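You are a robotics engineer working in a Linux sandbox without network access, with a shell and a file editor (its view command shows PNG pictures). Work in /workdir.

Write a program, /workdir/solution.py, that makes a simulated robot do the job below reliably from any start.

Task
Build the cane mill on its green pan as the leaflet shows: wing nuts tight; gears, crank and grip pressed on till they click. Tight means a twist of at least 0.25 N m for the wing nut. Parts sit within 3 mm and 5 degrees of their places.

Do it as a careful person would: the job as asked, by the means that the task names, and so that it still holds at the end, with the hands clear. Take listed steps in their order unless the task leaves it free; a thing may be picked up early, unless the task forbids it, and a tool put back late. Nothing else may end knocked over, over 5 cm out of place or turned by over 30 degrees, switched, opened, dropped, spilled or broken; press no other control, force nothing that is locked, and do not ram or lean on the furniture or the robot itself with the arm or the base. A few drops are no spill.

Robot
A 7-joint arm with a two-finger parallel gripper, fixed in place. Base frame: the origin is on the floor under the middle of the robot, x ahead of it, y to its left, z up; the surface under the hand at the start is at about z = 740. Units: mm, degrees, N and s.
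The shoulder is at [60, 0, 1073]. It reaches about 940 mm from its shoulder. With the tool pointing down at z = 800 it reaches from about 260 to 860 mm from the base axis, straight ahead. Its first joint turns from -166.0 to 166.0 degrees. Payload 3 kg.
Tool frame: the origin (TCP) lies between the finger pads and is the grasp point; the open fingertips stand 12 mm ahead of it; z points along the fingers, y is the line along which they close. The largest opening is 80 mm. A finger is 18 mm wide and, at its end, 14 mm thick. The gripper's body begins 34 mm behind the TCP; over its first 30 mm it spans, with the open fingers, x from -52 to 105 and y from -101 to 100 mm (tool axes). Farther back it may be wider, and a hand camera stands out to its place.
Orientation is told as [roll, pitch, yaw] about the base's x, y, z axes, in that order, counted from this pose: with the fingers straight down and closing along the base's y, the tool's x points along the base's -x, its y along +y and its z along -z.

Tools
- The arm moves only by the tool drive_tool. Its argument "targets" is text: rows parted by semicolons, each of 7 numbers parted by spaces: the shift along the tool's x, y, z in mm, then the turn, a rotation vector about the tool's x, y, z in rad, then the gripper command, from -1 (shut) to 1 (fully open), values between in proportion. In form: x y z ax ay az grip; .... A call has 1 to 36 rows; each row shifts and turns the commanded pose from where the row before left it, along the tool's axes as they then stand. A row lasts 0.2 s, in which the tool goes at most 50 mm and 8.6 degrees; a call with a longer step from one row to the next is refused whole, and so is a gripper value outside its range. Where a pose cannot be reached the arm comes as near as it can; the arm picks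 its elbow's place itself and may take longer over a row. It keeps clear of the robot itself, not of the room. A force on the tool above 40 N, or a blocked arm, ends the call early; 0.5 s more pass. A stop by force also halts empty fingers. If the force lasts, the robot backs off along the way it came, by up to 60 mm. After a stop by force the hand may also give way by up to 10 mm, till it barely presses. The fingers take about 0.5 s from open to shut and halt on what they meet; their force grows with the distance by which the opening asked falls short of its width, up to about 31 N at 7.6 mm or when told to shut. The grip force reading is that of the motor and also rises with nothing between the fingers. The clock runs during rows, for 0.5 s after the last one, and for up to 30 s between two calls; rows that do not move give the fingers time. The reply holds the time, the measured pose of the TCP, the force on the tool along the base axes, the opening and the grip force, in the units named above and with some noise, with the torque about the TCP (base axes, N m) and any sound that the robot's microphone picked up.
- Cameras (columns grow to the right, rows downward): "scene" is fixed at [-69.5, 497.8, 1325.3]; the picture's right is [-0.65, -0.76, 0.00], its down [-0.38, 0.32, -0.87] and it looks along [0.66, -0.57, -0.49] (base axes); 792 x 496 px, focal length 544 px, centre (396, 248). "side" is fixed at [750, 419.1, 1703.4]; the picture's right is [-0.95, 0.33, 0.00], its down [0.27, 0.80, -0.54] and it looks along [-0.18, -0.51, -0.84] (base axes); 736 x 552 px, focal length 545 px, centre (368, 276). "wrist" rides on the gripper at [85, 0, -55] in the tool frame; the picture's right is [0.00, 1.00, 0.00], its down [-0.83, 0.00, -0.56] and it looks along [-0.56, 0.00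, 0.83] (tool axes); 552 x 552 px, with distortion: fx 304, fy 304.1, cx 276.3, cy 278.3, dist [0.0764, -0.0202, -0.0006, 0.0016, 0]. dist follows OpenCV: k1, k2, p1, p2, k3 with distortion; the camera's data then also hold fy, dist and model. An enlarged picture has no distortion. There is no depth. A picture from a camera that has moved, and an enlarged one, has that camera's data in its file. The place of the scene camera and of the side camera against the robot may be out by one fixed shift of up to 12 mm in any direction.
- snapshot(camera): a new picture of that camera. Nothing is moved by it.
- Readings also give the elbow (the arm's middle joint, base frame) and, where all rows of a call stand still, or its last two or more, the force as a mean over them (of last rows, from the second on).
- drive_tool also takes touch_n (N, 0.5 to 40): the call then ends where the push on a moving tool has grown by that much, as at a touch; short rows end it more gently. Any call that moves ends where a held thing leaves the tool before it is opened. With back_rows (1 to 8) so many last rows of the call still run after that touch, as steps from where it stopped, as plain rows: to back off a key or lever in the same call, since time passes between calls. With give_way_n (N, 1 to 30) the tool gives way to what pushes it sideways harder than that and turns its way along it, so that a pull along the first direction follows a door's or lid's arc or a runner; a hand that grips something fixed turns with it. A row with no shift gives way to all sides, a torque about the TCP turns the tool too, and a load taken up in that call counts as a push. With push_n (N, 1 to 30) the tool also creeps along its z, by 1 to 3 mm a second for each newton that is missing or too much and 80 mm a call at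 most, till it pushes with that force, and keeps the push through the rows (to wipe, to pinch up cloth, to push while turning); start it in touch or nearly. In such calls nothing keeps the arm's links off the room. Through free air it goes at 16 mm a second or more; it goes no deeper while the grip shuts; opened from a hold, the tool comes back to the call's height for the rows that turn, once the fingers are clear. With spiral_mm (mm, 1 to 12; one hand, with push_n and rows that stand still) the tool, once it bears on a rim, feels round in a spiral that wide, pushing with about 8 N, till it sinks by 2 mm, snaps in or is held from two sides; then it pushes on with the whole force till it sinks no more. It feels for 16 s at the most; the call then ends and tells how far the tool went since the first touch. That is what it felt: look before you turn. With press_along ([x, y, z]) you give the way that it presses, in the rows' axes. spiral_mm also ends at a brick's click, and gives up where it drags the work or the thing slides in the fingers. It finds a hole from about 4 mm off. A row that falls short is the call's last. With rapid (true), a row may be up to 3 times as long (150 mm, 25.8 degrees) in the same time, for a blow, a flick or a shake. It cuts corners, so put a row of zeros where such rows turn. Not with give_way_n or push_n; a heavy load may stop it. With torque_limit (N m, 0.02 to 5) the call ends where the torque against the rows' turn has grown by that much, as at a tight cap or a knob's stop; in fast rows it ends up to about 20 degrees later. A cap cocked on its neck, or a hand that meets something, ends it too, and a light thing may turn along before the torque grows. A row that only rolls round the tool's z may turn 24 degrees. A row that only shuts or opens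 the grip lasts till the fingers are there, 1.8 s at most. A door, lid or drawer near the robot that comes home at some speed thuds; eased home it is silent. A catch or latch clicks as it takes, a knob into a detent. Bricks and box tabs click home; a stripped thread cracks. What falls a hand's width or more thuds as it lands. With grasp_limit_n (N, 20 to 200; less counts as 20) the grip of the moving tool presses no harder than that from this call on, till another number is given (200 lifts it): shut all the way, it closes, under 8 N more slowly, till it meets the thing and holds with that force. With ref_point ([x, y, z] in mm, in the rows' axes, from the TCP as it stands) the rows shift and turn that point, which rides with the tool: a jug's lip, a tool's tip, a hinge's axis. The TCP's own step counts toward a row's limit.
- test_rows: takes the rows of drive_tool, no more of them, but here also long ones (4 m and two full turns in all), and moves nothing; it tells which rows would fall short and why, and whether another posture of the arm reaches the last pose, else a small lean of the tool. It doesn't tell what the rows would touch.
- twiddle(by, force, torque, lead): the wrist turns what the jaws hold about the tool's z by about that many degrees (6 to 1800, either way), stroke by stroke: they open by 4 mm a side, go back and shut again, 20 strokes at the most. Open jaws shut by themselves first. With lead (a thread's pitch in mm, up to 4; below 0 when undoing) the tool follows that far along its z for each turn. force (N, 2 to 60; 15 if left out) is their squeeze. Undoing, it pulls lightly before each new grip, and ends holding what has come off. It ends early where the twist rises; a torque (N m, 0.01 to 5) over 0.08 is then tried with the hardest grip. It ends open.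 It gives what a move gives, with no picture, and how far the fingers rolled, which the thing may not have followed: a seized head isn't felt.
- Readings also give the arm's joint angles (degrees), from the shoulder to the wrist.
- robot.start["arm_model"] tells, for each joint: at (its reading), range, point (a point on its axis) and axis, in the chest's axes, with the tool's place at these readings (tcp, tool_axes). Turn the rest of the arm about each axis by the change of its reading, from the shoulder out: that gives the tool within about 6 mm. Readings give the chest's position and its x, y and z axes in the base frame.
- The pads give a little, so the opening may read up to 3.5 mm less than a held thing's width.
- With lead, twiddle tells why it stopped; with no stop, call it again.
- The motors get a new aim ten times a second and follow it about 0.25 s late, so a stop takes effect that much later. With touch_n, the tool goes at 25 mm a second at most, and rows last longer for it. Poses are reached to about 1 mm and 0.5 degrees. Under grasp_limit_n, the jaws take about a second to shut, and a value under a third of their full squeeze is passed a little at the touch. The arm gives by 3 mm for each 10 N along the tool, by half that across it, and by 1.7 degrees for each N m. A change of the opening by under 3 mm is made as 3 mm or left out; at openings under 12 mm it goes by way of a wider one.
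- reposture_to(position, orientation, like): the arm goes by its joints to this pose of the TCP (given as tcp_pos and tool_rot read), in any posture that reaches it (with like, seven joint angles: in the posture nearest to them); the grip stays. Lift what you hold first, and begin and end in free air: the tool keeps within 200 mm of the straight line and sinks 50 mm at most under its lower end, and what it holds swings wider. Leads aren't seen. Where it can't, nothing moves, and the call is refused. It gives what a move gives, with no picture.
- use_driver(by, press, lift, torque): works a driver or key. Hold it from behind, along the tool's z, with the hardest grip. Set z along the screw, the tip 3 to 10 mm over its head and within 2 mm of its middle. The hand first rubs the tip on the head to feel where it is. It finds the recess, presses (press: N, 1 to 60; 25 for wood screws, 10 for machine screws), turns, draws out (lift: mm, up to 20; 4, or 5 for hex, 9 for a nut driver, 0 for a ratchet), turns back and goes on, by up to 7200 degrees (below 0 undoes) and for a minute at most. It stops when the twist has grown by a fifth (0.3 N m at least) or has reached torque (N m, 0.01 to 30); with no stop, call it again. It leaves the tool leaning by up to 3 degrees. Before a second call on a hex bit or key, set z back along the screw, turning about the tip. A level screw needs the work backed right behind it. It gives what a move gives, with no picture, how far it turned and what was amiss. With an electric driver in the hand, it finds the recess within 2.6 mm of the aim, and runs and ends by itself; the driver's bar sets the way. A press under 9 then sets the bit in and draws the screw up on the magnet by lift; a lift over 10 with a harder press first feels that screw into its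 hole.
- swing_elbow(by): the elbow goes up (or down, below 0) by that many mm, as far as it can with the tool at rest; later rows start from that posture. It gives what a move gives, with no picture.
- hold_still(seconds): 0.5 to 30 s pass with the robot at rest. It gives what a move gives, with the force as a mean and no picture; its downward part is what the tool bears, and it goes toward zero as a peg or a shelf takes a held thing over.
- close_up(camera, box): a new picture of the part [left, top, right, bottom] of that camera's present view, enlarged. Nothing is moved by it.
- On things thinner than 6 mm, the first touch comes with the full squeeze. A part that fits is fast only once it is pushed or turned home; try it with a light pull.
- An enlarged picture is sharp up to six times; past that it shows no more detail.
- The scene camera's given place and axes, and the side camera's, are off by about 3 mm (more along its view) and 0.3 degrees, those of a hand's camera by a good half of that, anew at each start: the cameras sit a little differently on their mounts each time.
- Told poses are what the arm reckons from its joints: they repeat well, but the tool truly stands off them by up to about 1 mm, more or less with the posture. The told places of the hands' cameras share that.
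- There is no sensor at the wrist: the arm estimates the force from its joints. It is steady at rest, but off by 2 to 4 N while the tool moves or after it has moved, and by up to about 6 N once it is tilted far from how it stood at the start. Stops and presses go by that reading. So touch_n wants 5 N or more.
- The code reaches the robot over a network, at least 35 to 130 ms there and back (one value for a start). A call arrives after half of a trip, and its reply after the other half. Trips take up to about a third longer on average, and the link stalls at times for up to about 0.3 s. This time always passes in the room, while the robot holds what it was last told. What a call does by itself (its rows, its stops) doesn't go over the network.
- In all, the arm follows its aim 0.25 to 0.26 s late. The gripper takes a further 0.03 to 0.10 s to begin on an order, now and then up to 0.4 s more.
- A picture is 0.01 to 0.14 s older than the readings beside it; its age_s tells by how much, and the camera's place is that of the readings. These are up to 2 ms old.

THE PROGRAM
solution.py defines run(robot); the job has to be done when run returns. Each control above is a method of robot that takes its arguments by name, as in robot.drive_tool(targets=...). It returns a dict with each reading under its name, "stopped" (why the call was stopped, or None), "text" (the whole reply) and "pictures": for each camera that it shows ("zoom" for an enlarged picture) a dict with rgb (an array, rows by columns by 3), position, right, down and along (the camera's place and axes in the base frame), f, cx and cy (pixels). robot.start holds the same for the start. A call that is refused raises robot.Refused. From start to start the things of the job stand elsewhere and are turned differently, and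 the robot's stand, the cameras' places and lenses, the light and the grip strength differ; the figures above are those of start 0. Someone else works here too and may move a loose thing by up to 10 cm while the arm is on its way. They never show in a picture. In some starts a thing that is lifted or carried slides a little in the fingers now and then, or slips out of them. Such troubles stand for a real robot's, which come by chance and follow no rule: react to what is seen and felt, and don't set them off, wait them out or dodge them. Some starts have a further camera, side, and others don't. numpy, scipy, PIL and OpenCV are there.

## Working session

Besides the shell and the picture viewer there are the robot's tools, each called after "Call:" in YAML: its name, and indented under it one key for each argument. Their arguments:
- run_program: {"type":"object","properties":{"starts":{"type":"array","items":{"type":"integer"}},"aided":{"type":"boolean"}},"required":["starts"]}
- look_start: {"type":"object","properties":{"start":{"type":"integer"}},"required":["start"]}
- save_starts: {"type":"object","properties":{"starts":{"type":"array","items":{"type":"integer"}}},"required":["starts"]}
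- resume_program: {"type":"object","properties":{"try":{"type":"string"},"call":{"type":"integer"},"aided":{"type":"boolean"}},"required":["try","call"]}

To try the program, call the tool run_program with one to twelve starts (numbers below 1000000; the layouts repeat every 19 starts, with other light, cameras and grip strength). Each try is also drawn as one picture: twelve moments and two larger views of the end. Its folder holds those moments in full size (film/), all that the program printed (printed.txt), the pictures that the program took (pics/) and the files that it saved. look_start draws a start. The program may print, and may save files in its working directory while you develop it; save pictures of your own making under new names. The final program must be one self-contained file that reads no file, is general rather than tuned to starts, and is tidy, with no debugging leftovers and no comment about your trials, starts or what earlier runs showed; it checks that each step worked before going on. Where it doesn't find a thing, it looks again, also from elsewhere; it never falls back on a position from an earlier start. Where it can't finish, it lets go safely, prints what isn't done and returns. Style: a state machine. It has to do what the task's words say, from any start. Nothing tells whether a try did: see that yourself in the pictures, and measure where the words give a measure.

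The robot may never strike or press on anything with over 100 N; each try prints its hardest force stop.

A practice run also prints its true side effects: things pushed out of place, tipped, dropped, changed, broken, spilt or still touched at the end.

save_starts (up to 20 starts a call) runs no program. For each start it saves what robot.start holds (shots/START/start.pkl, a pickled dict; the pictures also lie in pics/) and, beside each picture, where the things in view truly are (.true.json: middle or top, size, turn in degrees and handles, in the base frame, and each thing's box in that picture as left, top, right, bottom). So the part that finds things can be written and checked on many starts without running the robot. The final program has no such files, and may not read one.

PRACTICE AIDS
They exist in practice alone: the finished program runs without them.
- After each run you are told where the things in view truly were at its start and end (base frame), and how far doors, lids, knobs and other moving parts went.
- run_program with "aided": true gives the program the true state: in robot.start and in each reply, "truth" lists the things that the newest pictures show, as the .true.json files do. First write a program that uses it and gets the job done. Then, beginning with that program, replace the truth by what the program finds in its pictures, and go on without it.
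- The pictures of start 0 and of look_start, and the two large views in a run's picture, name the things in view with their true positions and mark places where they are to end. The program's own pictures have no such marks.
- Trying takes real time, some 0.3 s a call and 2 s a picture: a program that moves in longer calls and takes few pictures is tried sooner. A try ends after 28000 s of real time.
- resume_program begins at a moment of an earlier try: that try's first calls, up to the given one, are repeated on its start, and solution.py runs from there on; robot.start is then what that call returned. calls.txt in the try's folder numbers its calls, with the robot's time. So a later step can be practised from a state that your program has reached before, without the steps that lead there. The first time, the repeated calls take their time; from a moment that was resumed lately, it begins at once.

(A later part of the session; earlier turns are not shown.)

```bash
cd /workdir && wc -l src/*.py && cat src/10_geometry.py src/15_hand.py
```

```text
   216 src/10_geometry.py
    64 src/15_hand.py
   198 src/20_parts.py
   167 src/30_vision.py
   132 src/35_finding.py
   162 src/40_arm.py
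    69 src/50_scene.py
    35 src/55_steps.py
   321 src/60_planning.py
   283 src/70_eyes.py
   404 src/80_build.py
  2051 total
"""Builds the small cane mill on its green pan, in the order of the leaflet.

Poses are 4 x 4 matrices; units are mm, degrees, N and s.
"""
import collections
import functools
import itertools
import math

import cv2
import numpy as np
from scipy.spatial import cKDTree
from scipy.spatial.transform import Rotation

TABLE_Z = 740.0
X, Y, Z = np.eye(3)


# ---------------------------------------------------------------- poses

def pose(rot=None, at=(0, 0, 0)):
    T = np.eye(4)
    if rot is not None:
        T[:3, :3] = rot
    T[:3, 3] = at
    return T


def shift(x, y, z):
    return pose(at=(x, y, z))


def turn(axis, degrees):
    return pose(Rotation.from_rotvec(np.asarray(axis) * math.radians(degrees)).as_matrix())


def screw(v):
    """Pose from a shift (mm) and a rotation vector (rad)."""
    return pose(Rotation.from_rotvec(v[3:]).as_matrix(), v[:3])


def unscrew(T):
    return np.r_[T[:3, 3], Rotation.from_matrix(T[:3, :3]).as_rotvec()]


def inverse(T):
    return pose(T[:3, :3].T, -T[:3, :3].T @ T[:3, 3])


def carry(T, points):
    return np.asarray(points) @ T[:3, :3].T + T[:3, 3]


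def unit(v):
    v = np.asarray(v, float)
    return v / np.maximum(np.linalg.norm(v, axis=-1, keepdims=True), 1e-9)


def heading(v):
    return math.degrees(math.atan2(v[1], v[0]))


def wrap(degrees, period=360.0):
    return (degrees + period / 2) % period - period / 2


def angle(a, b):
    return math.degrees(math.acos(np.clip(unit(a) @ unit(b), -1, 1)))


def raised(T, dz):
    return shift(0, 0, dz) @ T


def about(point, T):
    """The turn T, made about a point instead of the origin."""
    return pose(at=point) @ T @ pose(at=-np.asarray(point))


def swing(a, b):
    """The least turn that takes direction a to direction b."""
    return turn(unit(np.cross(a, b)), angle(a, b))


def gap(A, B):
    """Distance and angle between two poses."""
    v = unscrew(inverse(A) @ B)
    return np.linalg.norm(v[:3]), math.degrees(np.linalg.norm(v[3:]))


# ---------------------------------------------------------------- shapes

TABLE, RED, PALE, GREEN, BRASS, GREY, OTHER = range(7)


def circle(r, z, x=0.0, y=0.0, n=32):
    a = np.arange(n) * 2 * np.pi / n
    return np.column_stack([x + r * np.cos(a), y + r * np.sin(a), np.full(n, float(z))])


class Solid:
    """A convex body stretched over rings of corners that run anticlockwise."""

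    def __init__(self, colour, rings, place=np.eye(4), outline=True):
        self.colour, self.outline = colour, outline
        self.rings = v = carry(place, np.array(rings, float))
        w = np.roll(v, -1, 1)
        sides = unit(np.cross(w[:-1] + w[1:] - v[:-1] - v[1:], v[1:] + w[1:] - v[:-1] - w[:-1]))
        cap = np.broadcast_to(place[:3, 2], (1,) + v.shape[1:])
        faces = np.concatenate([-cap, sides, cap])
        rims = np.stack([v, w, faces[:-1], faces[1:]], 2)
        seams = np.stack([v[:-1], v[1:], np.roll(sides, 1, 1), sides], 2)
        self.edges = np.concatenate([rims.reshape(-1, 4, 3), seams.reshape(-1, 4, 3)])
        self.normals = np.vstack([sides.reshape(-1, 3), -cap[0, :1], cap[0, :1]])
        self.corners = v.reshape(-1, 3)
        self.offsets = (self.corners @ self.normals.T).max(0)

    def distance(self, points):
        return (points @ self.normals.T - self.offsets).max(-1)

    def skin(self, spacing):
        """Points spread over the surface."""
        v, middle = self.rings, self.rings.mean(1, keepdims=True)
        rings = [middle[0] + 0 * v[0], *v, middle[-1] + 0 * v[-1]]
        points = []
        for a, b in zip(rings[:-1], rings[1:]):
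            for t in np.linspace(0, 1, int(np.linalg.norm(b - a, axis=1).max() / spacing) + 2):
                ring = a + t * (b - a)
                step = np.roll(ring, -1, 0) - ring
                s = np.linspace(0, 1, int(np.linalg.norm(step, axis=1).max() / spacing) + 2)
                points.append((ring + s[:, None, None] * step).reshape(-1, 3))
        points = np.vstack(points)
        return points[np.unique(np.round(points / (0.7 * spacing)), axis=0, return_index=True)[1]]


def lathe(colour, profile, x=0.0, y=0.0, n=32, **more):
    return Solid(colour, [circle(r, z, x, y, n) for r, z in profile], **more)


def prism(colour, polygon, z0, z1, **more):
    return Solid(colour, [[(x, y, z) for x, y in polygon] for z in (z0, z1)], **more)


def block(colour, x0, x1, y0, y1, z0, z1, **more):
    return prism(colour, [(x0, y0), (x1, y0), (x1, y1), (x0, y1)], z0, z1, **more)


def rim(r, z, x=0.0, y=0.0, facing=1.0):
    """The edge of a hole or a mark on a level face."""
    v = circle(r, z, x, y)
    normal = np.broadcast_to(facing * Z, v.shape)
    return np.stack([v, np.roll(v, -1, 0), normal, normal], 1)


class Shape:
    """A rigid thing made of convex solids, with the edges that a picture can show of it."""

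    def __init__(self, solids, rims=(), spacing=2.0):
        self.solids = solids
        self.normals = np.vstack([s.normals for s in solids]).astype(np.float32)
        self.offsets = np.concatenate([s.offsets for s in solids]).astype(np.float32)
        self.starts = np.cumsum([0] + [len(s.offsets) for s in solids[:-1]])
        self.corners = np.vstack([s.corners for s in solids])
        low, high = self.corners.min(0), self.corners.max(0)
        self.middle = (low + high) / 2
        self.radius = np.linalg.norm(self.corners - self.middle, axis=1).max()
        found = [self._sample(s.edges, spacing, s) for s in solids if s.outline]
        found += [self._sample(r, spacing, None) for r in rims]
        if found:
            self.points, self.tangents, self.left, self.right, self.sharp = (
                np.concatenate(column) for column in zip(*found))
        self._skins = {}

    def _sample(self, edges, spacing, solid):
        count = (np.linalg.norm(edges[:, 1] - edges[:, 0], axis=1) / spacing + 0.863).astype(int)
        count = np.maximum(count, 1)
        a, b, left, right = np.repeat(edges, count, 0).transpose(1, 0, 2)
        t = np.concatenate([(np.arange(n) + 0.5) / n for n in count])
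        points = a + t[:, None] * (b - a)
        keep = np.ones(len(points), bool)
        for other in self.solids:
            if solid is not None and other is not solid and other.colour == solid.colour:
                keep &= other.distance(points) > 0.05
        sharp = (np.sum(left * right, 1) < 0.75) | (solid is None)
        return points[keep], unit(b - a)[keep], left[keep], right[keep], sharp[keep]

    def skin(self, spacing):
        if spacing not in self._skins:
            self._skins[spacing] = np.vstack([s.skin(spacing) for s in self.solids])
        return self._skins[spacing]

    def distance(self, points):
        """Distance of points from the shape: never too large, below 0 inside."""
        planes = points.astype(np.float32) @ self.normals.T - self.offsets
        return np.maximum.reduceat(planes, self.starts, 1).min(1)

    def hides(self, points, eye):
        """Which of the points lie behind the shape, seen from the eye."""
        rays = eye - points
        t = np.clip(np.sum((self.middle - points) * rays, 1) / np.sum(rays * rays, 1), 0, 1)
        near = np.linalg.norm(points + t[:, None] * rays - self.middle, axis=1) < self.radius
        hidden = np.zeros(len(points), bool)
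        if near.any():
            a = points[near].astype(np.float32) @ self.normals.T - self.offsets + 0.25
            b = rays[near].astype(np.float32) @ self.normals.T
            t = -a / np.where(np.abs(b) < 1e-6, 1e-6, b)
            enter = np.maximum.reduceat(np.where(b <= -1e-6, t, 0), self.starts, 1)
            leave = np.minimum.reduceat(np.where(b > -1e-6, t, 1), self.starts, 1)
            hidden[near] = (np.maximum(enter, 0) < np.minimum(leave, 1)).any(1)
        return hidden

    def contour(self, eye):
        """Indices of the edge points that face the eye as a corner or an outline."""
        rays = unit(eye - self.points)
        left, right = np.sum(self.left * rays, 1), np.sum(self.right * rays, 1)
        return np.flatnonzero(np.where(self.sharp, np.maximum(left, right) > 0.03, left * right < 0))


# ---------------------------------------------------------------- the hand

POINTING_DOWN = np.diag([-1.0, 1.0, -1.0])
OPEN = 80.0
PAD_MIDDLE = 3.0

# Boxes (x0, x1, y0, y1, z0, z1) in the tool frame, mirrored in y; a finger's y counts from its pad.
BODY_BOXES = np.array([(-19, 19, -101, 101, -45, -34), (-22, 22, -103, 103, -90, -45),
                       (-32, 32, -103, 103, -155, -88), (-55, -28, -18, 18, -130, -43),
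                       (72, 109, -15, 15, -130, -47), (30, 80, -8, 8, -130, -65),
                       (-46, 46, -46, 46, -290, -105)], np.float32)
FINGER_BOXES = np.array([(-6.5, 6.5, 0, 15, 9, 12), (-9, 9, 0, 15, -6, 9.5), (-10, 10, 7, 21, -15, -6),
                         (-10.5, 10.5, 11, 27, -34, -15)], np.float32)


def tool_pose(at, yaw=0.0, pitch=0.0, roll=0.0):
    return pose(Rotation.from_euler("xyz", (roll, pitch, yaw), degrees=True).as_matrix() @ POINTING_DOWN, at)


def box_distance(points, boxes):
    """Distance of each point from the nearest box."""
    outside = np.maximum(np.maximum(boxes[:, ::2] - points[:, None], points[:, None] - boxes[:, 1::2]), 0)
    return np.sqrt(np.einsum("ijk,ijk->ij", outside, outside).min(1))


def hand_clearance(tools, widths, play, points, far=30.0):
    """Room (up to far) between the points and, at each tool pose, the hand's body and its fingers.

    The fingers move between the widths and an opening that is wider by play.
    """
    body, fingers = np.full((2, len(tools)), far)
    boxes = FINGER_BOXES + np.float32([0, 0, 0, play / 2, 0, 0])
    points = points.astype(np.float32)
    for first in range(0, len(tools), 64):
        some = tools[first:first + 64].astype(np.float32)
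        local = points @ some[:, :3, :3] - some[:, None, :3, 3] @ some[:, :3, :3]
        x, y, z = local[..., 0], np.abs(local[..., 1]), local[..., 2]
        i, j = np.nonzero((x > -55 - far) & (x < 109 + far) & (y < 103 + far) & (z < far - 34))
        np.minimum.at(body, first + i, box_distance(local[i, j], BODY_BOXES))
        i, j = np.nonzero((np.abs(x) < 11 + far) & (y < 67 + far) & (z > -34 - far) & (z < 12 + far))
        beside = np.column_stack([x[i, j], y[i, j] - widths[first + i] / 2, z[i, j]])
        np.minimum.at(fingers, first + i, box_distance(beside, boxes))
    return body, fingers


def hand_height(tools, openings):
    """Height of the lowest corner of the hand's body, and of its fingers, at each tool pose."""
    up = tools[:, 2, :3]

    def lowest(boxes, up):
        return np.minimum(up[:, None] * boxes[:, ::2], up[:, None] * boxes[:, 1::2]).sum(2).min(1)

    lower = np.column_stack([up[:, 0], -np.abs(up[:, 1]), up[:, 2]])
    return (tools[:, 2, 3] + lowest(BODY_BOXES, up),
            tools[:, 2, 3] + lowest(FINGER_BOXES, lower) + lower[:, 1] * openings / 2)


@functools.lru_cache(None)
def finger_shape(opening):
    """The fingers, a little enlarged, as they hide things from the hand's camera."""
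    boxes = FINGER_BOXES + (-1, 1, opening / 2 - 0.5, opening / 2 + 1, -1, 1)
    return Shape([block(OTHER, *box, place=turn(Z, side), outline=False) for box in boxes for side in (0, 180)])
```

```bash
cd /workdir && cat src/20_parts.py
```

```text
# ---------------------------------------------------------------- the things on the table

TEETH = 11
BUSHING_X, STUD_X, RING_Y, PIN_X = 56.0, 125.0, -71.0, 112.0


def base_shape(walls):
    """The mill's base; without its walls only the crisp edges are left."""
    plain = dict(outline=walls)
    solids = [block(GREEN, -155, 155, -46, 46, 29, 40, outline=False),
              block(RED, -169.5, 169.5, -99.5, 54.8, 0, 29, **plain),
              block(GREEN, -155, 155, 42.5, 46, 29, 49, **plain),
              lathe(GREEN, [(27, 30), (27, 42)], y=RING_Y)]
    for side in (-1, 1):
        solids += [block(GREEN, *sorted((side * 151.5, side * 155)), -42.3, 42.3, 29, 49, **plain),
                   block(GREEN, *sorted((side * 12, side * 155)), -46, -42.5, 29, 49, **plain),
                   lathe(GREY, [(5, 40), (5, 174), (4, 176)], side * STUD_X, n=24)]
    bushings = (-BUSHING_X, 0, BUSHING_X)
    solids += [lathe(BRASS, [(15, 40), (15, 54)], x) for x in bushings]
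    screws = [rim(4, 30.8, x, -82) for x in (-150, -60, 60, 150)]
    return Shape(solids, [rim(8.1, 54, x) for x in bushings] + [rim(23.3, 42, y=RING_Y)] + screws)


def leaflet_shape():
    """The leaning card with its prop, the boxes ruled on it and its most colourful drawings."""
    lean = turn(X, 90 - 28)
    drawings = [[(-89, 39), (-16, 11), (7, 31), (-3, 69), (-70, 87)]]
    drawings += [[(x - 35, y + 8), (x + 17, y - 11), (x + 34, y), (x + 22, y + 12), (x - 22, y + 22)]
                 for x in (-162, -81, 0, 81, 162) for y in (112, 201)]
    rules = [((-202, y), (202, y)) for y in (8, 97, 186)] + [((x, 97), (x, 270)) for x in (-121.3, -40.5, 40.5, 121.3)]
    return Shape([block(GREY, -210.5, 210.5, 0, 297, -1.5, 0, place=lean),
                  prism(OTHER, [(8, 0), (160, 0), (136, 242)], -170, 170, place=turn(Z, 90) @ turn(X, 90), outline=False),
                  block(RED, 52, 192, 16.5, 81, 0, 0.3, place=lean)]
                 + [prism(RED, corners, 0, 0.3, place=lean, outline=False) for corners in drawings],
                 [carry(lean, [[(*a, 0.4), (*b, 0.4), Z, Z] for a, b in rules])], 4)


def roller_shape(colour, radius, length):
    return Shape([lathe(colour, [(26, 13), (27, 14), (27, 90), (26, 91)]), lathe(GREY, [(4.3, 0), (6, 2.5), (6, 14)]),
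                  lathe(GREY, [(radius, 90), (radius, length - 4), (radius - 2.4, length)])])


def bridge_shape():
    holes = [(10.5, 0)] + [(r, side * x) for side in (-1, 1) for r, x in ((8.6, BUSHING_X), (7.3, STUD_X))]
    rings = [(14.5, 0), (12.5, -BUSHING_X), (12.5, BUSHING_X)]
    return Shape([block(RED, -149.9, 149.9, -22.9, 22.9, 0.2, 19.8)],
                 [rim(r, 20, x) for r, x in holes + rings] + [rim(r, 0, x, facing=-1) for r, x in holes])


def nut_shape():
    wing = [(9, 2.6), (17.4, 5.8), (24.3, 14.9), (21.8, 22.5), (15.3, 22.3), (9, 13.2)]
    wings = [prism(GREY, wing, -1.9, 1.9, place=turn(Z, side) @ turn(X, 90)) for side in (0, 180)]
    return Shape([lathe(GREY, [(10, 0), (10, 12.2)])] + wings, bore(5.3, 12.2), 1.0)


def gear_shape(colour, radius, height):
    tooth = [(21, -3.3), (27.6, -2.75), (31.5, -1), (31.5, 1), (27.6, 2.75), (21, 3.3)]
    teeth = [prism(colour, tooth, 0, 10, place=turn(Z, k * 360 / TEETH)) for k in range(TEETH)]
    return Shape([lathe(colour, [(22.6, 0), (22.6, 10)], n=44), lathe(colour, [(13, 9), (13, height)])] + teeth,
                 bore(radius, height), 1.5)


def crank_shape():
    return Shape([block(GREEN, 10, 121.5, -9, 9, 1.2, 11.2), lathe(GREEN, [(15, 0), (15, 22)]),
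                  lathe(GREY, [(4, 10), (4, 40.5), (3, 42)], PIN_X, n=24)], bore(8.3, 22), 1.5)


def grip_shape():
    return Shape([lathe(RED, [(13, 0), (13, 31)]), lathe(RED, [(13, 30.9), (14.9, 49.2), (9, 58)])],
                 [rim(6.1, 0, facing=-1)], 1.5)


def bore(radius, height):
    return [rim(radius, height), rim(radius, 0, facing=-1)]


class Kind:
    """A sort of thing: its shape, the ways it can lie, and where the fingers can take it.

    fold is the number of turns about z that leave it looking the same, 0 if it is round;
    a pinch is (x, z, width, turns from y to the directions of closing, reluctance); tugs only serve to drag it;
    weight is (newtons, x, z of the centre of mass).
    """

    def __init__(self, name, count, shape, rests, fold, pinches=(), weight=(0.0, 0, 0), tugs=(), reversible=False):
        self.name, self.count, self.shape, self.fold = name, count, shape, fold
        self.pinches, self.tugs = list(pinches), list(tugs)
        self.weight, self.centre = weight[0], np.array([weight[1], 0.0, weight[2]])
        self.colour = shape.solids[0].colour
        self.rests = [self.laid(R) for R in rests]
        self.spins = [turn(Z, a) for a in np.arange(fold or 2 * TEETH) * 360 / (fold or 2 * TEETH)]
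        self.flips = [np.eye(4)] + [about(shape.middle, turn(X, 180))] * reversible

    def laid(self, R):
        """The thing turned by R, with its middle over the origin and its lowest point at z = 0."""
        middle = carry(R, self.shape.middle)
        return shift(-middle[0], -middle[1], -carry(R, self.shape.corners)[:, 2].min()) @ R

    def landings(self):
        """Each rest with the poses from which the thing, once let go, settles into it, and their lean."""
        found = []
        for rest in self.rests:
            found.append((rest, rest, 0))
            for axis in (X, -X, Y, -Y):
                leaning = [self.laid(turn(axis, lean) @ rest) for lean in range(0, 91, 15)]
                rising = np.diff([carry(T, self.centre)[2] for T in leaning]) > 0.15
                found += [(rest, leaning[k], 15 * k) for k in range(1, 6) if rising[:k + 1].all()]
        return found

    def yaws(self, rest):
        """Turns about the vertical that cover all the looks of the thing as it lies."""
        if abs(rest[2, 2]) < 0.99:
            return np.arange(0, 360, 10)
        return np.arange(0, 360 / self.fold, 10) if self.fold else [0]

    def settled(self, T):
        """The pose in which the thing comes to rest, over the same spot, when let go at T just above z = 0."""
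        lean, rest = min(((angle(landing[2, :3], T[2, :3]), rest) for rest, landing, _ in self.landings),
                         key=lambda found: found[0])
        return shift(*carry(T, self.shape.middle)[:2], 0) @ self.laid(swing(T[:3, :3] @ rest[2, :3], Z) @ T)

    def grasps(self):
        return self.holds(self.pinches)

    def rough_grasps(self):
        return self.holds(self.pinches + self.tugs)

    def holds(self, pinches):
        """Tool poses in the thing's frame at which only the pads touch it, their widths and reluctance."""
        skin, found = self.shape.skin(2.5), []
        leans = np.array([turn(Y, a) @ pose(POINTING_DOWN) @ shift(0, 0, -PAD_MIDDLE) for a in np.arange(0, 360, 7.5)])
        for x, z, width, directions, reluctance in pinches:
            free = None
            for direction in directions:
                tools = shift(x, 0, z) @ direction @ leans
                if free is None or directions is not ALL_ROUND:
                    free = np.ones(len(tools), bool)
                    for back, wider in ((0, 2.5), (10, 8), (20, 8), (35, 8)):
                        body, fingers = hand_clearance(tools @ shift(0, 0, -back), np.full(len(tools), width + wider),
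                                                       0, skin, 4)
                        free &= (body > 2.5) & (fingers > 0.4)
                found += [(tool, width, reluctance) for tool in tools[free]]
        return tuple(np.array(column) for column in zip(*found))


UP, SIDE, DOWN = np.eye(4), turn(Y, 90), turn(X, 180)
ALL_ROUND = [turn(Z, k * 180 / TEETH) for k in range(2 * TEETH)]
ACROSS, ALONG, ENDWAYS = [UP, turn(Z, 180)], [turn(Z, 90), turn(Z, -90)], [turn(X, 90), turn(X, -90)]
TUG = 10.0


def round_pinches(width, heights, reluctance=0.0):
    return [(0, z, width, ALL_ROUND, reluctance + 0.2 * i) for i, z in enumerate(heights)]


def gear_kind(name, count, colour, radius, height):
    return Kind(name, count, gear_shape(colour, radius, height), [UP, DOWN, turn(Y, 133), SIDE], TEETH,
                round_pinches(26, (20, 22.5, 25)) + round_pinches(63, (7, 12), 2) + [(0, height / 2, height, ENDWAYS, 2)],
                (1.5, 0, 9))


BASE = Kind("base", 1, base_shape(True), [UP], 1)
BASE_EDGES = base_shape(False)
LEAFLET = Kind("leaflet", 1, leaflet_shape(), [UP], 1)
RACK = Kind("roller rack", 1, Shape([block(PALE, -120, 120, -30, 30, 0, 18.8)]), [UP], 2)
BOARD = Kind("peg board", 1, Shape([block(PALE, -60, 60, -20, 20, 0, 7.8)] + [
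    lathe(OTHER, [(4.5, 7), (4.5, 28)], x, n=12, outline=False) for x in (-40, 40)]), [UP], 2)
STRAINER = Kind("strainer", 1, Shape([lathe(GREY, [(21, 0), (21, 32)])], [rim(18, 32)], 1.5), [UP, SIDE, DOWN], 0,
                round_pinches(42, (25, 20, 16, 10)) + [(0, 16, 32, ENDWAYS, 2)], (0.5, 0, 12))
DRIVE_ROLLER = Kind("drive roller", 1, roller_shape(PALE, 8, 165), [UP, SIDE], 0,
                    round_pinches(16, (140, 152, 124, 108)) + round_pinches(54, (80, 66, 52), 0.8), (2.5, 0, 68),
                    round_pinches(12, (2,), TUG))
SIDE_ROLLER = Kind("side roller", 2, roller_shape(RED, 6, 140), [UP, SIDE], 0,
                   round_pinches(12, (126, 132, 116, 106)) + round_pinches(54, (80, 66, 52), 0.8), (2, 0, 60),
                   round_pinches(12, (2,), TUG))
SLEEVE = Kind("sleeve", 2, Shape([lathe(GREEN, [(11, 0), (11, 96)])], bore(7.5, 96), 1.5), [UP, SIDE], 0,
              round_pinches(22, (92, 84, 66, 48)) + round_pinches(22, (4, 12, 30)), (0.5, 0, 48), reversible=True)
BRIDGE = Kind("bridge", 1, bridge_shape(), [UP, DOWN, turn(X, 90), turn(X, -90)], 2,
              [(x, z, 46, ACROSS, abs(x) / 40 + abs(z - 12) / 10) for x in (-80, -34, -20, 0, 20, 34, 80) for z in (12, 15, 8)]
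              + [(x, 10, 20, ENDWAYS, 2) for x in (-28, 28)],
              (1.8, 0, 10), [(x, 12, 46, ACROSS, TUG) for x in (-140, -110, 110, 140)])
NUT = Kind("wing nut", 2, nut_shape(), [UP, turn(X, 116), turn(X, -116), DOWN], 2,
           [(0, z, 20, ACROSS, z - 10.5) for z in (10.5, 12.5, 6)] + [(0, 15, 48.6, ALONG, 3)], (0.3, 0, 8))
BRASS_GEAR = gear_kind("brass gear", 1, BRASS, 8.3, 28)
STEEL_GEAR = gear_kind("steel gear", 2, GREY, 6.3, 25)
CRANK = Kind("crank", 1, crank_shape(), [UP, turn(Y, 3) @ turn(X, 90), turn(Y, 3) @ turn(X, -90)], 1,
             [(0, 12, 30, ACROSS, 0), (0, 15, 30, ACROSS, 0.3), (45, 10.5, 18, ACROSS, 1.5)]
             + [(PIN_X, z, 8, ALONG, 0.6) for z in (27, 33)] + [(0, z, 30, ALONG, 1) for z in (22, 25)]
             + [(x, 6.2, 10, ENDWAYS, 1) for x in (30, 48, 70, 92)] + [(0, 11, 22, ENDWAYS, 1.5)], (1.5, 48, 9))
GRIP = Kind("grip", 1, grip_shape(), [UP, turn(Y, 88), DOWN], 0,
            round_pinches(29.5, (49,)) + round_pinches(26, (24, 14), 0.3) + [(0, 29, 58, ENDWAYS, 2)], (0.3, 0, 31))
KINDS = [BASE, BRIDGE, RACK, DRIVE_ROLLER, SIDE_ROLLER, CRANK, BOARD, SLEEVE,
         BRASS_GEAR, STEEL_GEAR, GRIP, STRAINER, NUT]
```

```bash
cd /workdir && cat src/30_vision.py src/35_finding.py
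```

```text
# ---------------------------------------------------------------- pictures

class Picture:
    """An undistorted picture with its camera's pose as told by the robot."""

    def __init__(self, data, tool=None, opening=None, correction=None):
        axes = Rotation.from_matrix(np.column_stack([data["right"], data["down"], data["along"]]))
        self.told = pose(axes.as_matrix(), data["position"])
        self.camera = self.told if correction is None else self.told @ correction
        self.f, self.centre = data["f"], np.array([data["cx"], data["cy"]]) - 0.5
        self.tool, self.opening = tool, opening
        self.rgb = np.ascontiguousarray(data["rgb"])
        self.size = np.array(self.rgb.shape[1::-1])
        self._tones = None

    @property
    def eye(self):
        return self.camera[:3, 3]

    @property
    def tones(self):
        """Brightness and two colour differences of each pixel."""
        if self._tones is None:
            r, g, b = cv2.GaussianBlur(self.rgb.astype(np.float32), (0, 0), 0.9).transpose(2, 0, 1)
            self._tones = np.dstack([(r + 2 * g + b) / 4, r - g, b - g])
        return self._tones

    def project(self, points):
        local = (np.asarray(points) - self.eye) @ self.camera[:3, :3]
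        return self.centre + self.f * local[..., :2] / np.maximum(local[..., 2:], 5.0)

    def shows(self, pixels, margin=0):
        return np.all((pixels >= margin) & (pixels <= self.size - 1 - margin), -1)

    def ground(self, pixels, z):
        """Where the rays through these pixels meet the level z."""
        flat = (np.asarray(pixels, float) - self.centre) / self.f
        rays = flat @ self.camera[:3, :2].T + self.camera[:3, 2]
        return self.eye + rays * ((z - self.eye[2]) / np.minimum(rays[..., 2:], -1e-3))

    def silhouette(self, shape, T, colour=None):
        mask = np.zeros(self.rgb.shape[:2], np.uint8)
        for solid in shape.solids:
            if colour is None or solid.colour == colour:
                pixels = np.clip(self.project(carry(T, solid.corners)), -4000, 4000)
                cv2.fillConvexPoly(mask, cv2.convexHull((pixels * 8).astype(np.int32)), 1, shift=3)
        return mask


# ---------------------------------------------------------------- fitting shapes to edges

EDGE_WEIGHTS = np.array([1.0, 1.5, 1.5], np.float32)
EDGE_FLOOR = 0.009


class Trace:
    """The visible edge points of a shape in one picture, and the picture's edges beside them."""

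    def __init__(self, picture, shape, T, reach, hiders=(), most=400):
        self.picture = picture
        eye = carry(inverse(T), picture.eye)
        index = shape.contour(eye)
        pixels = picture.project(carry(T, shape.points[index]))
        index = index[picture.shows(pixels, 4)]
        if len(index) > 2 * most:
            index = index[np.linspace(0, len(index) - 1, 2 * most).astype(int)]
        index = index[~shape.hides(shape.points[index], eye)]
        self.unhidden = len(index)
        for other, place in hiders:
            back = inverse(place)
            index = index[~other.hides(carry(back @ T, shape.points[index]), carry(back, picture.eye))]
        world = carry(T, shape.points[index])
        pixels = picture.project(world)
        along = picture.project(world + shape.tangents[index] @ T[:3, :3].T) - pixels
        scale = picture.f / np.maximum((world - picture.eye) @ picture.camera[:3, 2], 5.0)
        keep = np.linalg.norm(along, axis=1) > 0.15 * scale
        self.index, self.pixels, self.scale = index[keep], pixels[keep], scale[keep]
        self.points = shape.points[self.index]
        along = unit(along[keep])
        self.across = along[:, ::-1] * (1, -1)
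        self.found, self.strength = np.zeros((2, len(self.index), 3))
        if len(self.index):
            self._search(along, reach)

    def _search(self, along, reach):
        """Finds the three clearest edges across each point, as offsets in pixels."""
        half = int(np.clip(reach * np.median(self.scale), 3, 60)) + 2
        steps = np.arange(-half, half + 1)
        profile = 0
        for side in (-1.5, 0, 1.5):
            grid = (self.pixels + side * along)[:, None] + steps[:, None] * self.across[:, None]
            profile = profile + cv2.remap(self.picture.tones, grid.astype(np.float32), None,
                                          cv2.INTER_LINEAR, borderMode=cv2.BORDER_REPLICATE)
        slope = np.linalg.norm((profile[:, 2:] - profile[:, :-2]) * EDGE_WEIGHTS, axis=2) / 6
        before, here, after = slope[:, :-2], slope[:, 1:-1], slope[:, 2:]
        contrast = here / (profile[:, 2:-2, 0] / 3 + 30)
        grain = 1.5 * np.percentile(slope, 25, axis=1, keepdims=True)
        peaks = np.where((here > before) & (here >= after) & (here > grain) & (contrast > EDGE_FLOOR), contrast, 0)
        offsets = steps[2:-2] + (before - after) / np.minimum(2 * (before - 2 * here + after), -1e-9)
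        best = np.argsort(-peaks, 1)[:, :3]
        self.found = np.take_along_axis(offsets, best, 1)
        self.strength = np.minimum(np.take_along_axis(peaks, best, 1) / (4 * EDGE_FLOOR), 1)

    def offsets(self, pixels):
        return np.sum((pixels - self.pixels) * self.across, -1)

    def misfit(self, T, width):
        """Distance (mm) of each point from the edge that suits it best, and that edge's weight."""
        error = (self.offsets(self.picture.project(carry(T, self.points)))[:, None] - self.found)
        error = error / self.scale[:, None]
        width = np.maximum(width, 0.6 / self.scale)[:, None]
        weight = self.strength / (1 + (error / width) ** 2) ** 2
        rows, best = np.arange(len(error)), weight.argmax(1)
        return error[rows, best], weight[rows, best]

    def gradient(self, T):
        """How each misfit changes with a shift of its point, in the base frame."""
        rays = carry(T, self.points) - self.picture.eye
        axes = self.picture.camera[:3, :3]
        across = self.across @ axes[:, :2].T
        return across - np.outer(np.sum(across * rays, 1) / (rays @ axes[:, 2]), axes[:, 2])


ON_TABLE = (1e3, 1e3, 0.5, 0.3, 0.3, 1e3)
FREE = (1e3, 1e3, 1e3, 1e3, 1e3, 1e3)


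def fit(shape, T, pictures, slack=ON_TABLE, reaches=(6, 3, 1.5), hiders=lambda picture: (), axes=np.eye(3), pivot=None):
    """Pose of a shape that lays its edges on those of the pictures, and how well it does (0 to 1).

    slack tells how far (mm, degrees) the pose is expected to lie from T, along and about the axes,
    at the pivot or else at the shape's middle.
    """
    start, traces = T, []
    anchor = shape.middle if pivot is None else carry(inverse(T), pivot)
    spread = np.minimum(slack, (60, 60, 60, 60, 60, 60)) * np.repeat([1, math.pi / 180], 3)
    prior = np.kron(np.eye(2), axes.T) / spread[:, None]
    for reach in reaches:
        traces = [Trace(p, shape, T, reach, hiders(p)) for p in pictures]
        traces = [t for t in traces if len(t.index)]
        if not traces:
            return T, 0.0
        for width in reach * np.array([0.7, 0.5, 0.35, 0.25, 0.2]):
            middle = carry(T, anchor)
            drift = np.r_[middle - carry(start, anchor), unscrew(T @ inverse(start))[3:]]
            H, g = prior.T @ prior, prior.T @ prior @ drift
            for trace in traces:
                error, weight = trace.misfit(T, width)
                push = trace.gradient(T)
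                J = np.hstack([push, np.cross(carry(T, trace.points) - middle, push)])
                weight = weight * min(1.0, 100 / len(weight)) / (0.5 + width) ** 2
                H, g = H + J.T @ (J * weight[:, None]), g + J.T @ (error * weight)
            T = about(middle, screw(-np.linalg.solve(H, g))) @ T
    return T, agreement(traces, T)


def beside(T, distance):
    """The pose shifted over the table along the thing and across it."""
    along = heading(T[:, 2] if abs(T[2, 2]) < 0.7 else T[:, 0])
    return [pose(at=carry(turn(Z, along + a), distance * X)) @ T for a in (0, 180, 90, 270)]


def agreement(traces, T):
    weights = np.concatenate([t.misfit(T, 0.8)[1] for t in traces])
    return float(weights.sum() / (len(weights) + 10))


# ---------------------------------------------------------------- telling things by their colour

def chroma(rgb):
    """Logarithms of red over green, blue over green, and green."""
    r, g, b = np.log(cv2.GaussianBlur(rgb.astype(np.float32), (0, 0), 1.0) + 4).transpose(2, 0, 1)
    return r - g, b - g, g


def table_tint(picture, tint=(0.08, -0.2), spans=(0.14, 0.06)):
    """The colour of the table in this picture, sought near the given one."""
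    a, b, _ = chroma(picture.rgb[::3, ::3])
    for span in spans:
        near = (np.abs(a - tint[0]) < 0.7 * span) & (np.abs(b - tint[1]) < span)
        if near.mean() > 0.1:
            tint = np.median(a[near]), np.median(b[near])
    return tint


def colours(picture, tint):
    """The material that each pixel shows. Steel mirrors the table, so fine detail counts as steel too."""
    tint = table_tint(picture, tint, (0.06,))
    a, b, light = chroma(picture.rgb)
    a, b = a - tint[0], b - tint[1]
    detail = np.abs(light - cv2.GaussianBlur(light, (0, 0), 2.5 * math.sqrt(picture.f / 320)))
    dark = light < np.percentile(light[::4, ::4], 80) - 1.1
    return np.select([a < -0.13, (a > 0.12) & (a > 0.03 - 0.7 * b), (a > 0.08) & (a > -0.42 * b) & (b < -0.13),
                      b < -0.33, (b > 0.07) | (detail > 0.06) | dark],
                     [GREEN, RED, PALE, BRASS, GREY], TABLE).astype(np.uint8)


def grown(mask, pixels):
    size = 2 * int(round(pixels)) + 1
    return cv2.dilate(mask.astype(np.uint8), cv2.getStructuringElement(cv2.MORPH_ELLIPSE, (size, size))) > 0


class Sighting:
    """A picture sorted into materials, without what known things cover."""

    def __init__(self, picture, tint, known):
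        self.picture = picture
        self.labels = colours(picture, tint)
        self.covered = np.zeros(self.labels.shape, bool)
        for shape, T in known:
            self.cover(shape, T)

    def cover(self, shape, T):
        distance = np.linalg.norm(carry(T, shape.middle) - self.picture.eye)
        margin = min(3.5 * self.picture.f / distance, self.picture.f / 80)
        self.covered |= grown(self.picture.silhouette(shape, T), margin)

    def table_outline(self):
        """Corners, in the picture, of the largest stretch of bare table."""
        bare = cv2.morphologyEx((self.labels == TABLE).astype(np.uint8), cv2.MORPH_OPEN, np.ones((9, 9), np.uint8))
        outlines = cv2.findContours(bare, cv2.RETR_EXTERNAL, cv2.CHAIN_APPROX_SIMPLE)[0]
        wide = [o for o in outlines if cv2.contourArea(o) > 0.15 * max(map(cv2.contourArea, outlines))]
        return cv2.convexHull(np.vstack(wide)) if wide else None

    def patches(self, colour, within):
        """Pixels of each patch of this colour that no known thing explains, the largest first."""
        mask = (self.labels == colour) & ~self.covered & within
        if colour == GREY:
            mask &= ~grown(np.isin(self.labels, (RED, PALE, GREEN, BRASS)), 2)
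            mask &= grown(~grown(~grown(mask, 1), 4), 8)
        count, parts = cv2.connectedComponents(grown(mask, self.picture.f / 130).astype(np.uint8))
        found = []
        for index in range(1, count):
            pixels = np.argwhere((parts == index) & mask)[:, ::-1]
            distance = np.linalg.norm(self.picture.ground(pixels.mean(0), TABLE_Z) - self.picture.eye)
            if len(pixels) * (distance / self.picture.f) ** 2 > (70 if colour == GREY else 200):
                found.append(pixels)
        return sorted(found, key=len, reverse=True)

    def share(self, solid, T):
        """How much of the solid lies in the picture and is not covered."""
        pixels = self.picture.project(carry(T, solid.skin(6)))
        columns, rows = pixels[self.picture.shows(pixels)].astype(int).T
        return np.sum(~self.covered[rows, columns]) / len(pixels)

    def _votes(self, colour):
        """What each pixel says for a thing of this colour being over it, and against one ending beside it."""
        same = (self.labels == colour) & ~self.covered
        bare = (self.labels == TABLE) & ~self.covered
        return np.where(same, 1, np.where(bare, 0 if colour == GREY else -1, 0.2)).astype(np.float32), same

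    def match(self, kind, T):
        """How well the colours agree with the thing at T (1 at best)."""
        inside = self.picture.silhouette(kind.shape, T, kind.colour) > 0
        seen = inside & ~self.covered
        if seen.sum() < max(20, 0.3 * inside.sum()):
            return 0.0
        votes, same = self._votes(kind.colour)
        whole, width = self.picture.silhouette(kind.shape, T), math.sqrt(inside.sum()) / 12
        halo = grown(whole, 2 * width + 2) & ~grown(whole, width)
        return float(votes[seen].mean() - 0.6 * same[halo].sum() / (halo.sum() + 1))

    def guesses(self, kind, patch, floor):
        """Poses of the kind, lying at the height floor, that lay its colour over the patch."""
        picture, shape = self.picture, kind.shape
        distance = np.linalg.norm(picture.ground(patch.mean(0), floor) - picture.eye)
        shrink = min(1.0, distance / picture.f / max(shape.radius / 25, 1.5))
        pad = int(2.2 * shape.radius * picture.f / distance * shrink) + 4
        votes, same = (cv2.copyMakeBorder(cv2.resize(m.astype(np.float32), None, fx=shrink, fy=shrink,
                                                     interpolation=cv2.INTER_AREA), *[pad] * 4, cv2.BORDER_CONSTANT)
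                       for m in self._votes(kind.colour))
        solids = [s for s in shape.solids if s.colour == kind.colour]
        spots = np.round((patch + 0.5) * shrink - 0.5).astype(int) + pad
        low, high = spots.min(0) - pad // 5, spots.max(0) + pad // 5
        window = np.s_[max(low[1] - pad, 0):high[1] + pad + 1, max(low[0] - pad, 0):high[0] + pad + 1]
        corner = np.maximum(low - pad, 0)
        found = []
        for rest in kind.rests:
            anchor = carry(rest, solids[0].corners.mean(0))
            foot = picture.ground(patch.mean(0), floor + anchor[2])
            scored = []
            for yaw in kind.yaws(rest):
                T = pose(at=foot) @ turn(Z, yaw) @ pose(at=-anchor) @ rest
                inside = np.zeros((2 * pad + 1, 2 * pad + 1), np.uint8)
                for solid in solids:
                    pixels = (picture.project(carry(T, solid.corners)) - patch.mean(0)) * shrink + pad
                    cv2.fillConvexPoly(inside, cv2.convexHull((pixels * 8).astype(np.int32)), 1, shift=3)
                halo = grown(inside, 3) & ~grown(inside, 1)
                score = (cv2.matchTemplate(votes[window], inside / np.float32(inside.sum() + 1), cv2.TM_CCORR)
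                         - 0.6 * cv2.matchTemplate(same[window], halo / np.float32(halo.sum() + 1), cv2.TM_CCORR))
                _, best, _, where = cv2.minMaxLoc(score)
                moved = picture.ground((corner + where + 0.5) / shrink - 0.5, foot[2]) - foot
                scored.append((best, pose(at=moved) @ T))
            found += [s for i, s in enumerate(scored)
                      if s[0] >= max(scored[i - 1][0], scored[(i + 1) % len(scored)][0]) or kind.colour == GREY]
        found.sort(key=lambda s: -s[0])
        return [T for score, T in found[:8] if score > max(0.2, found[0][0] - 0.25)]
```

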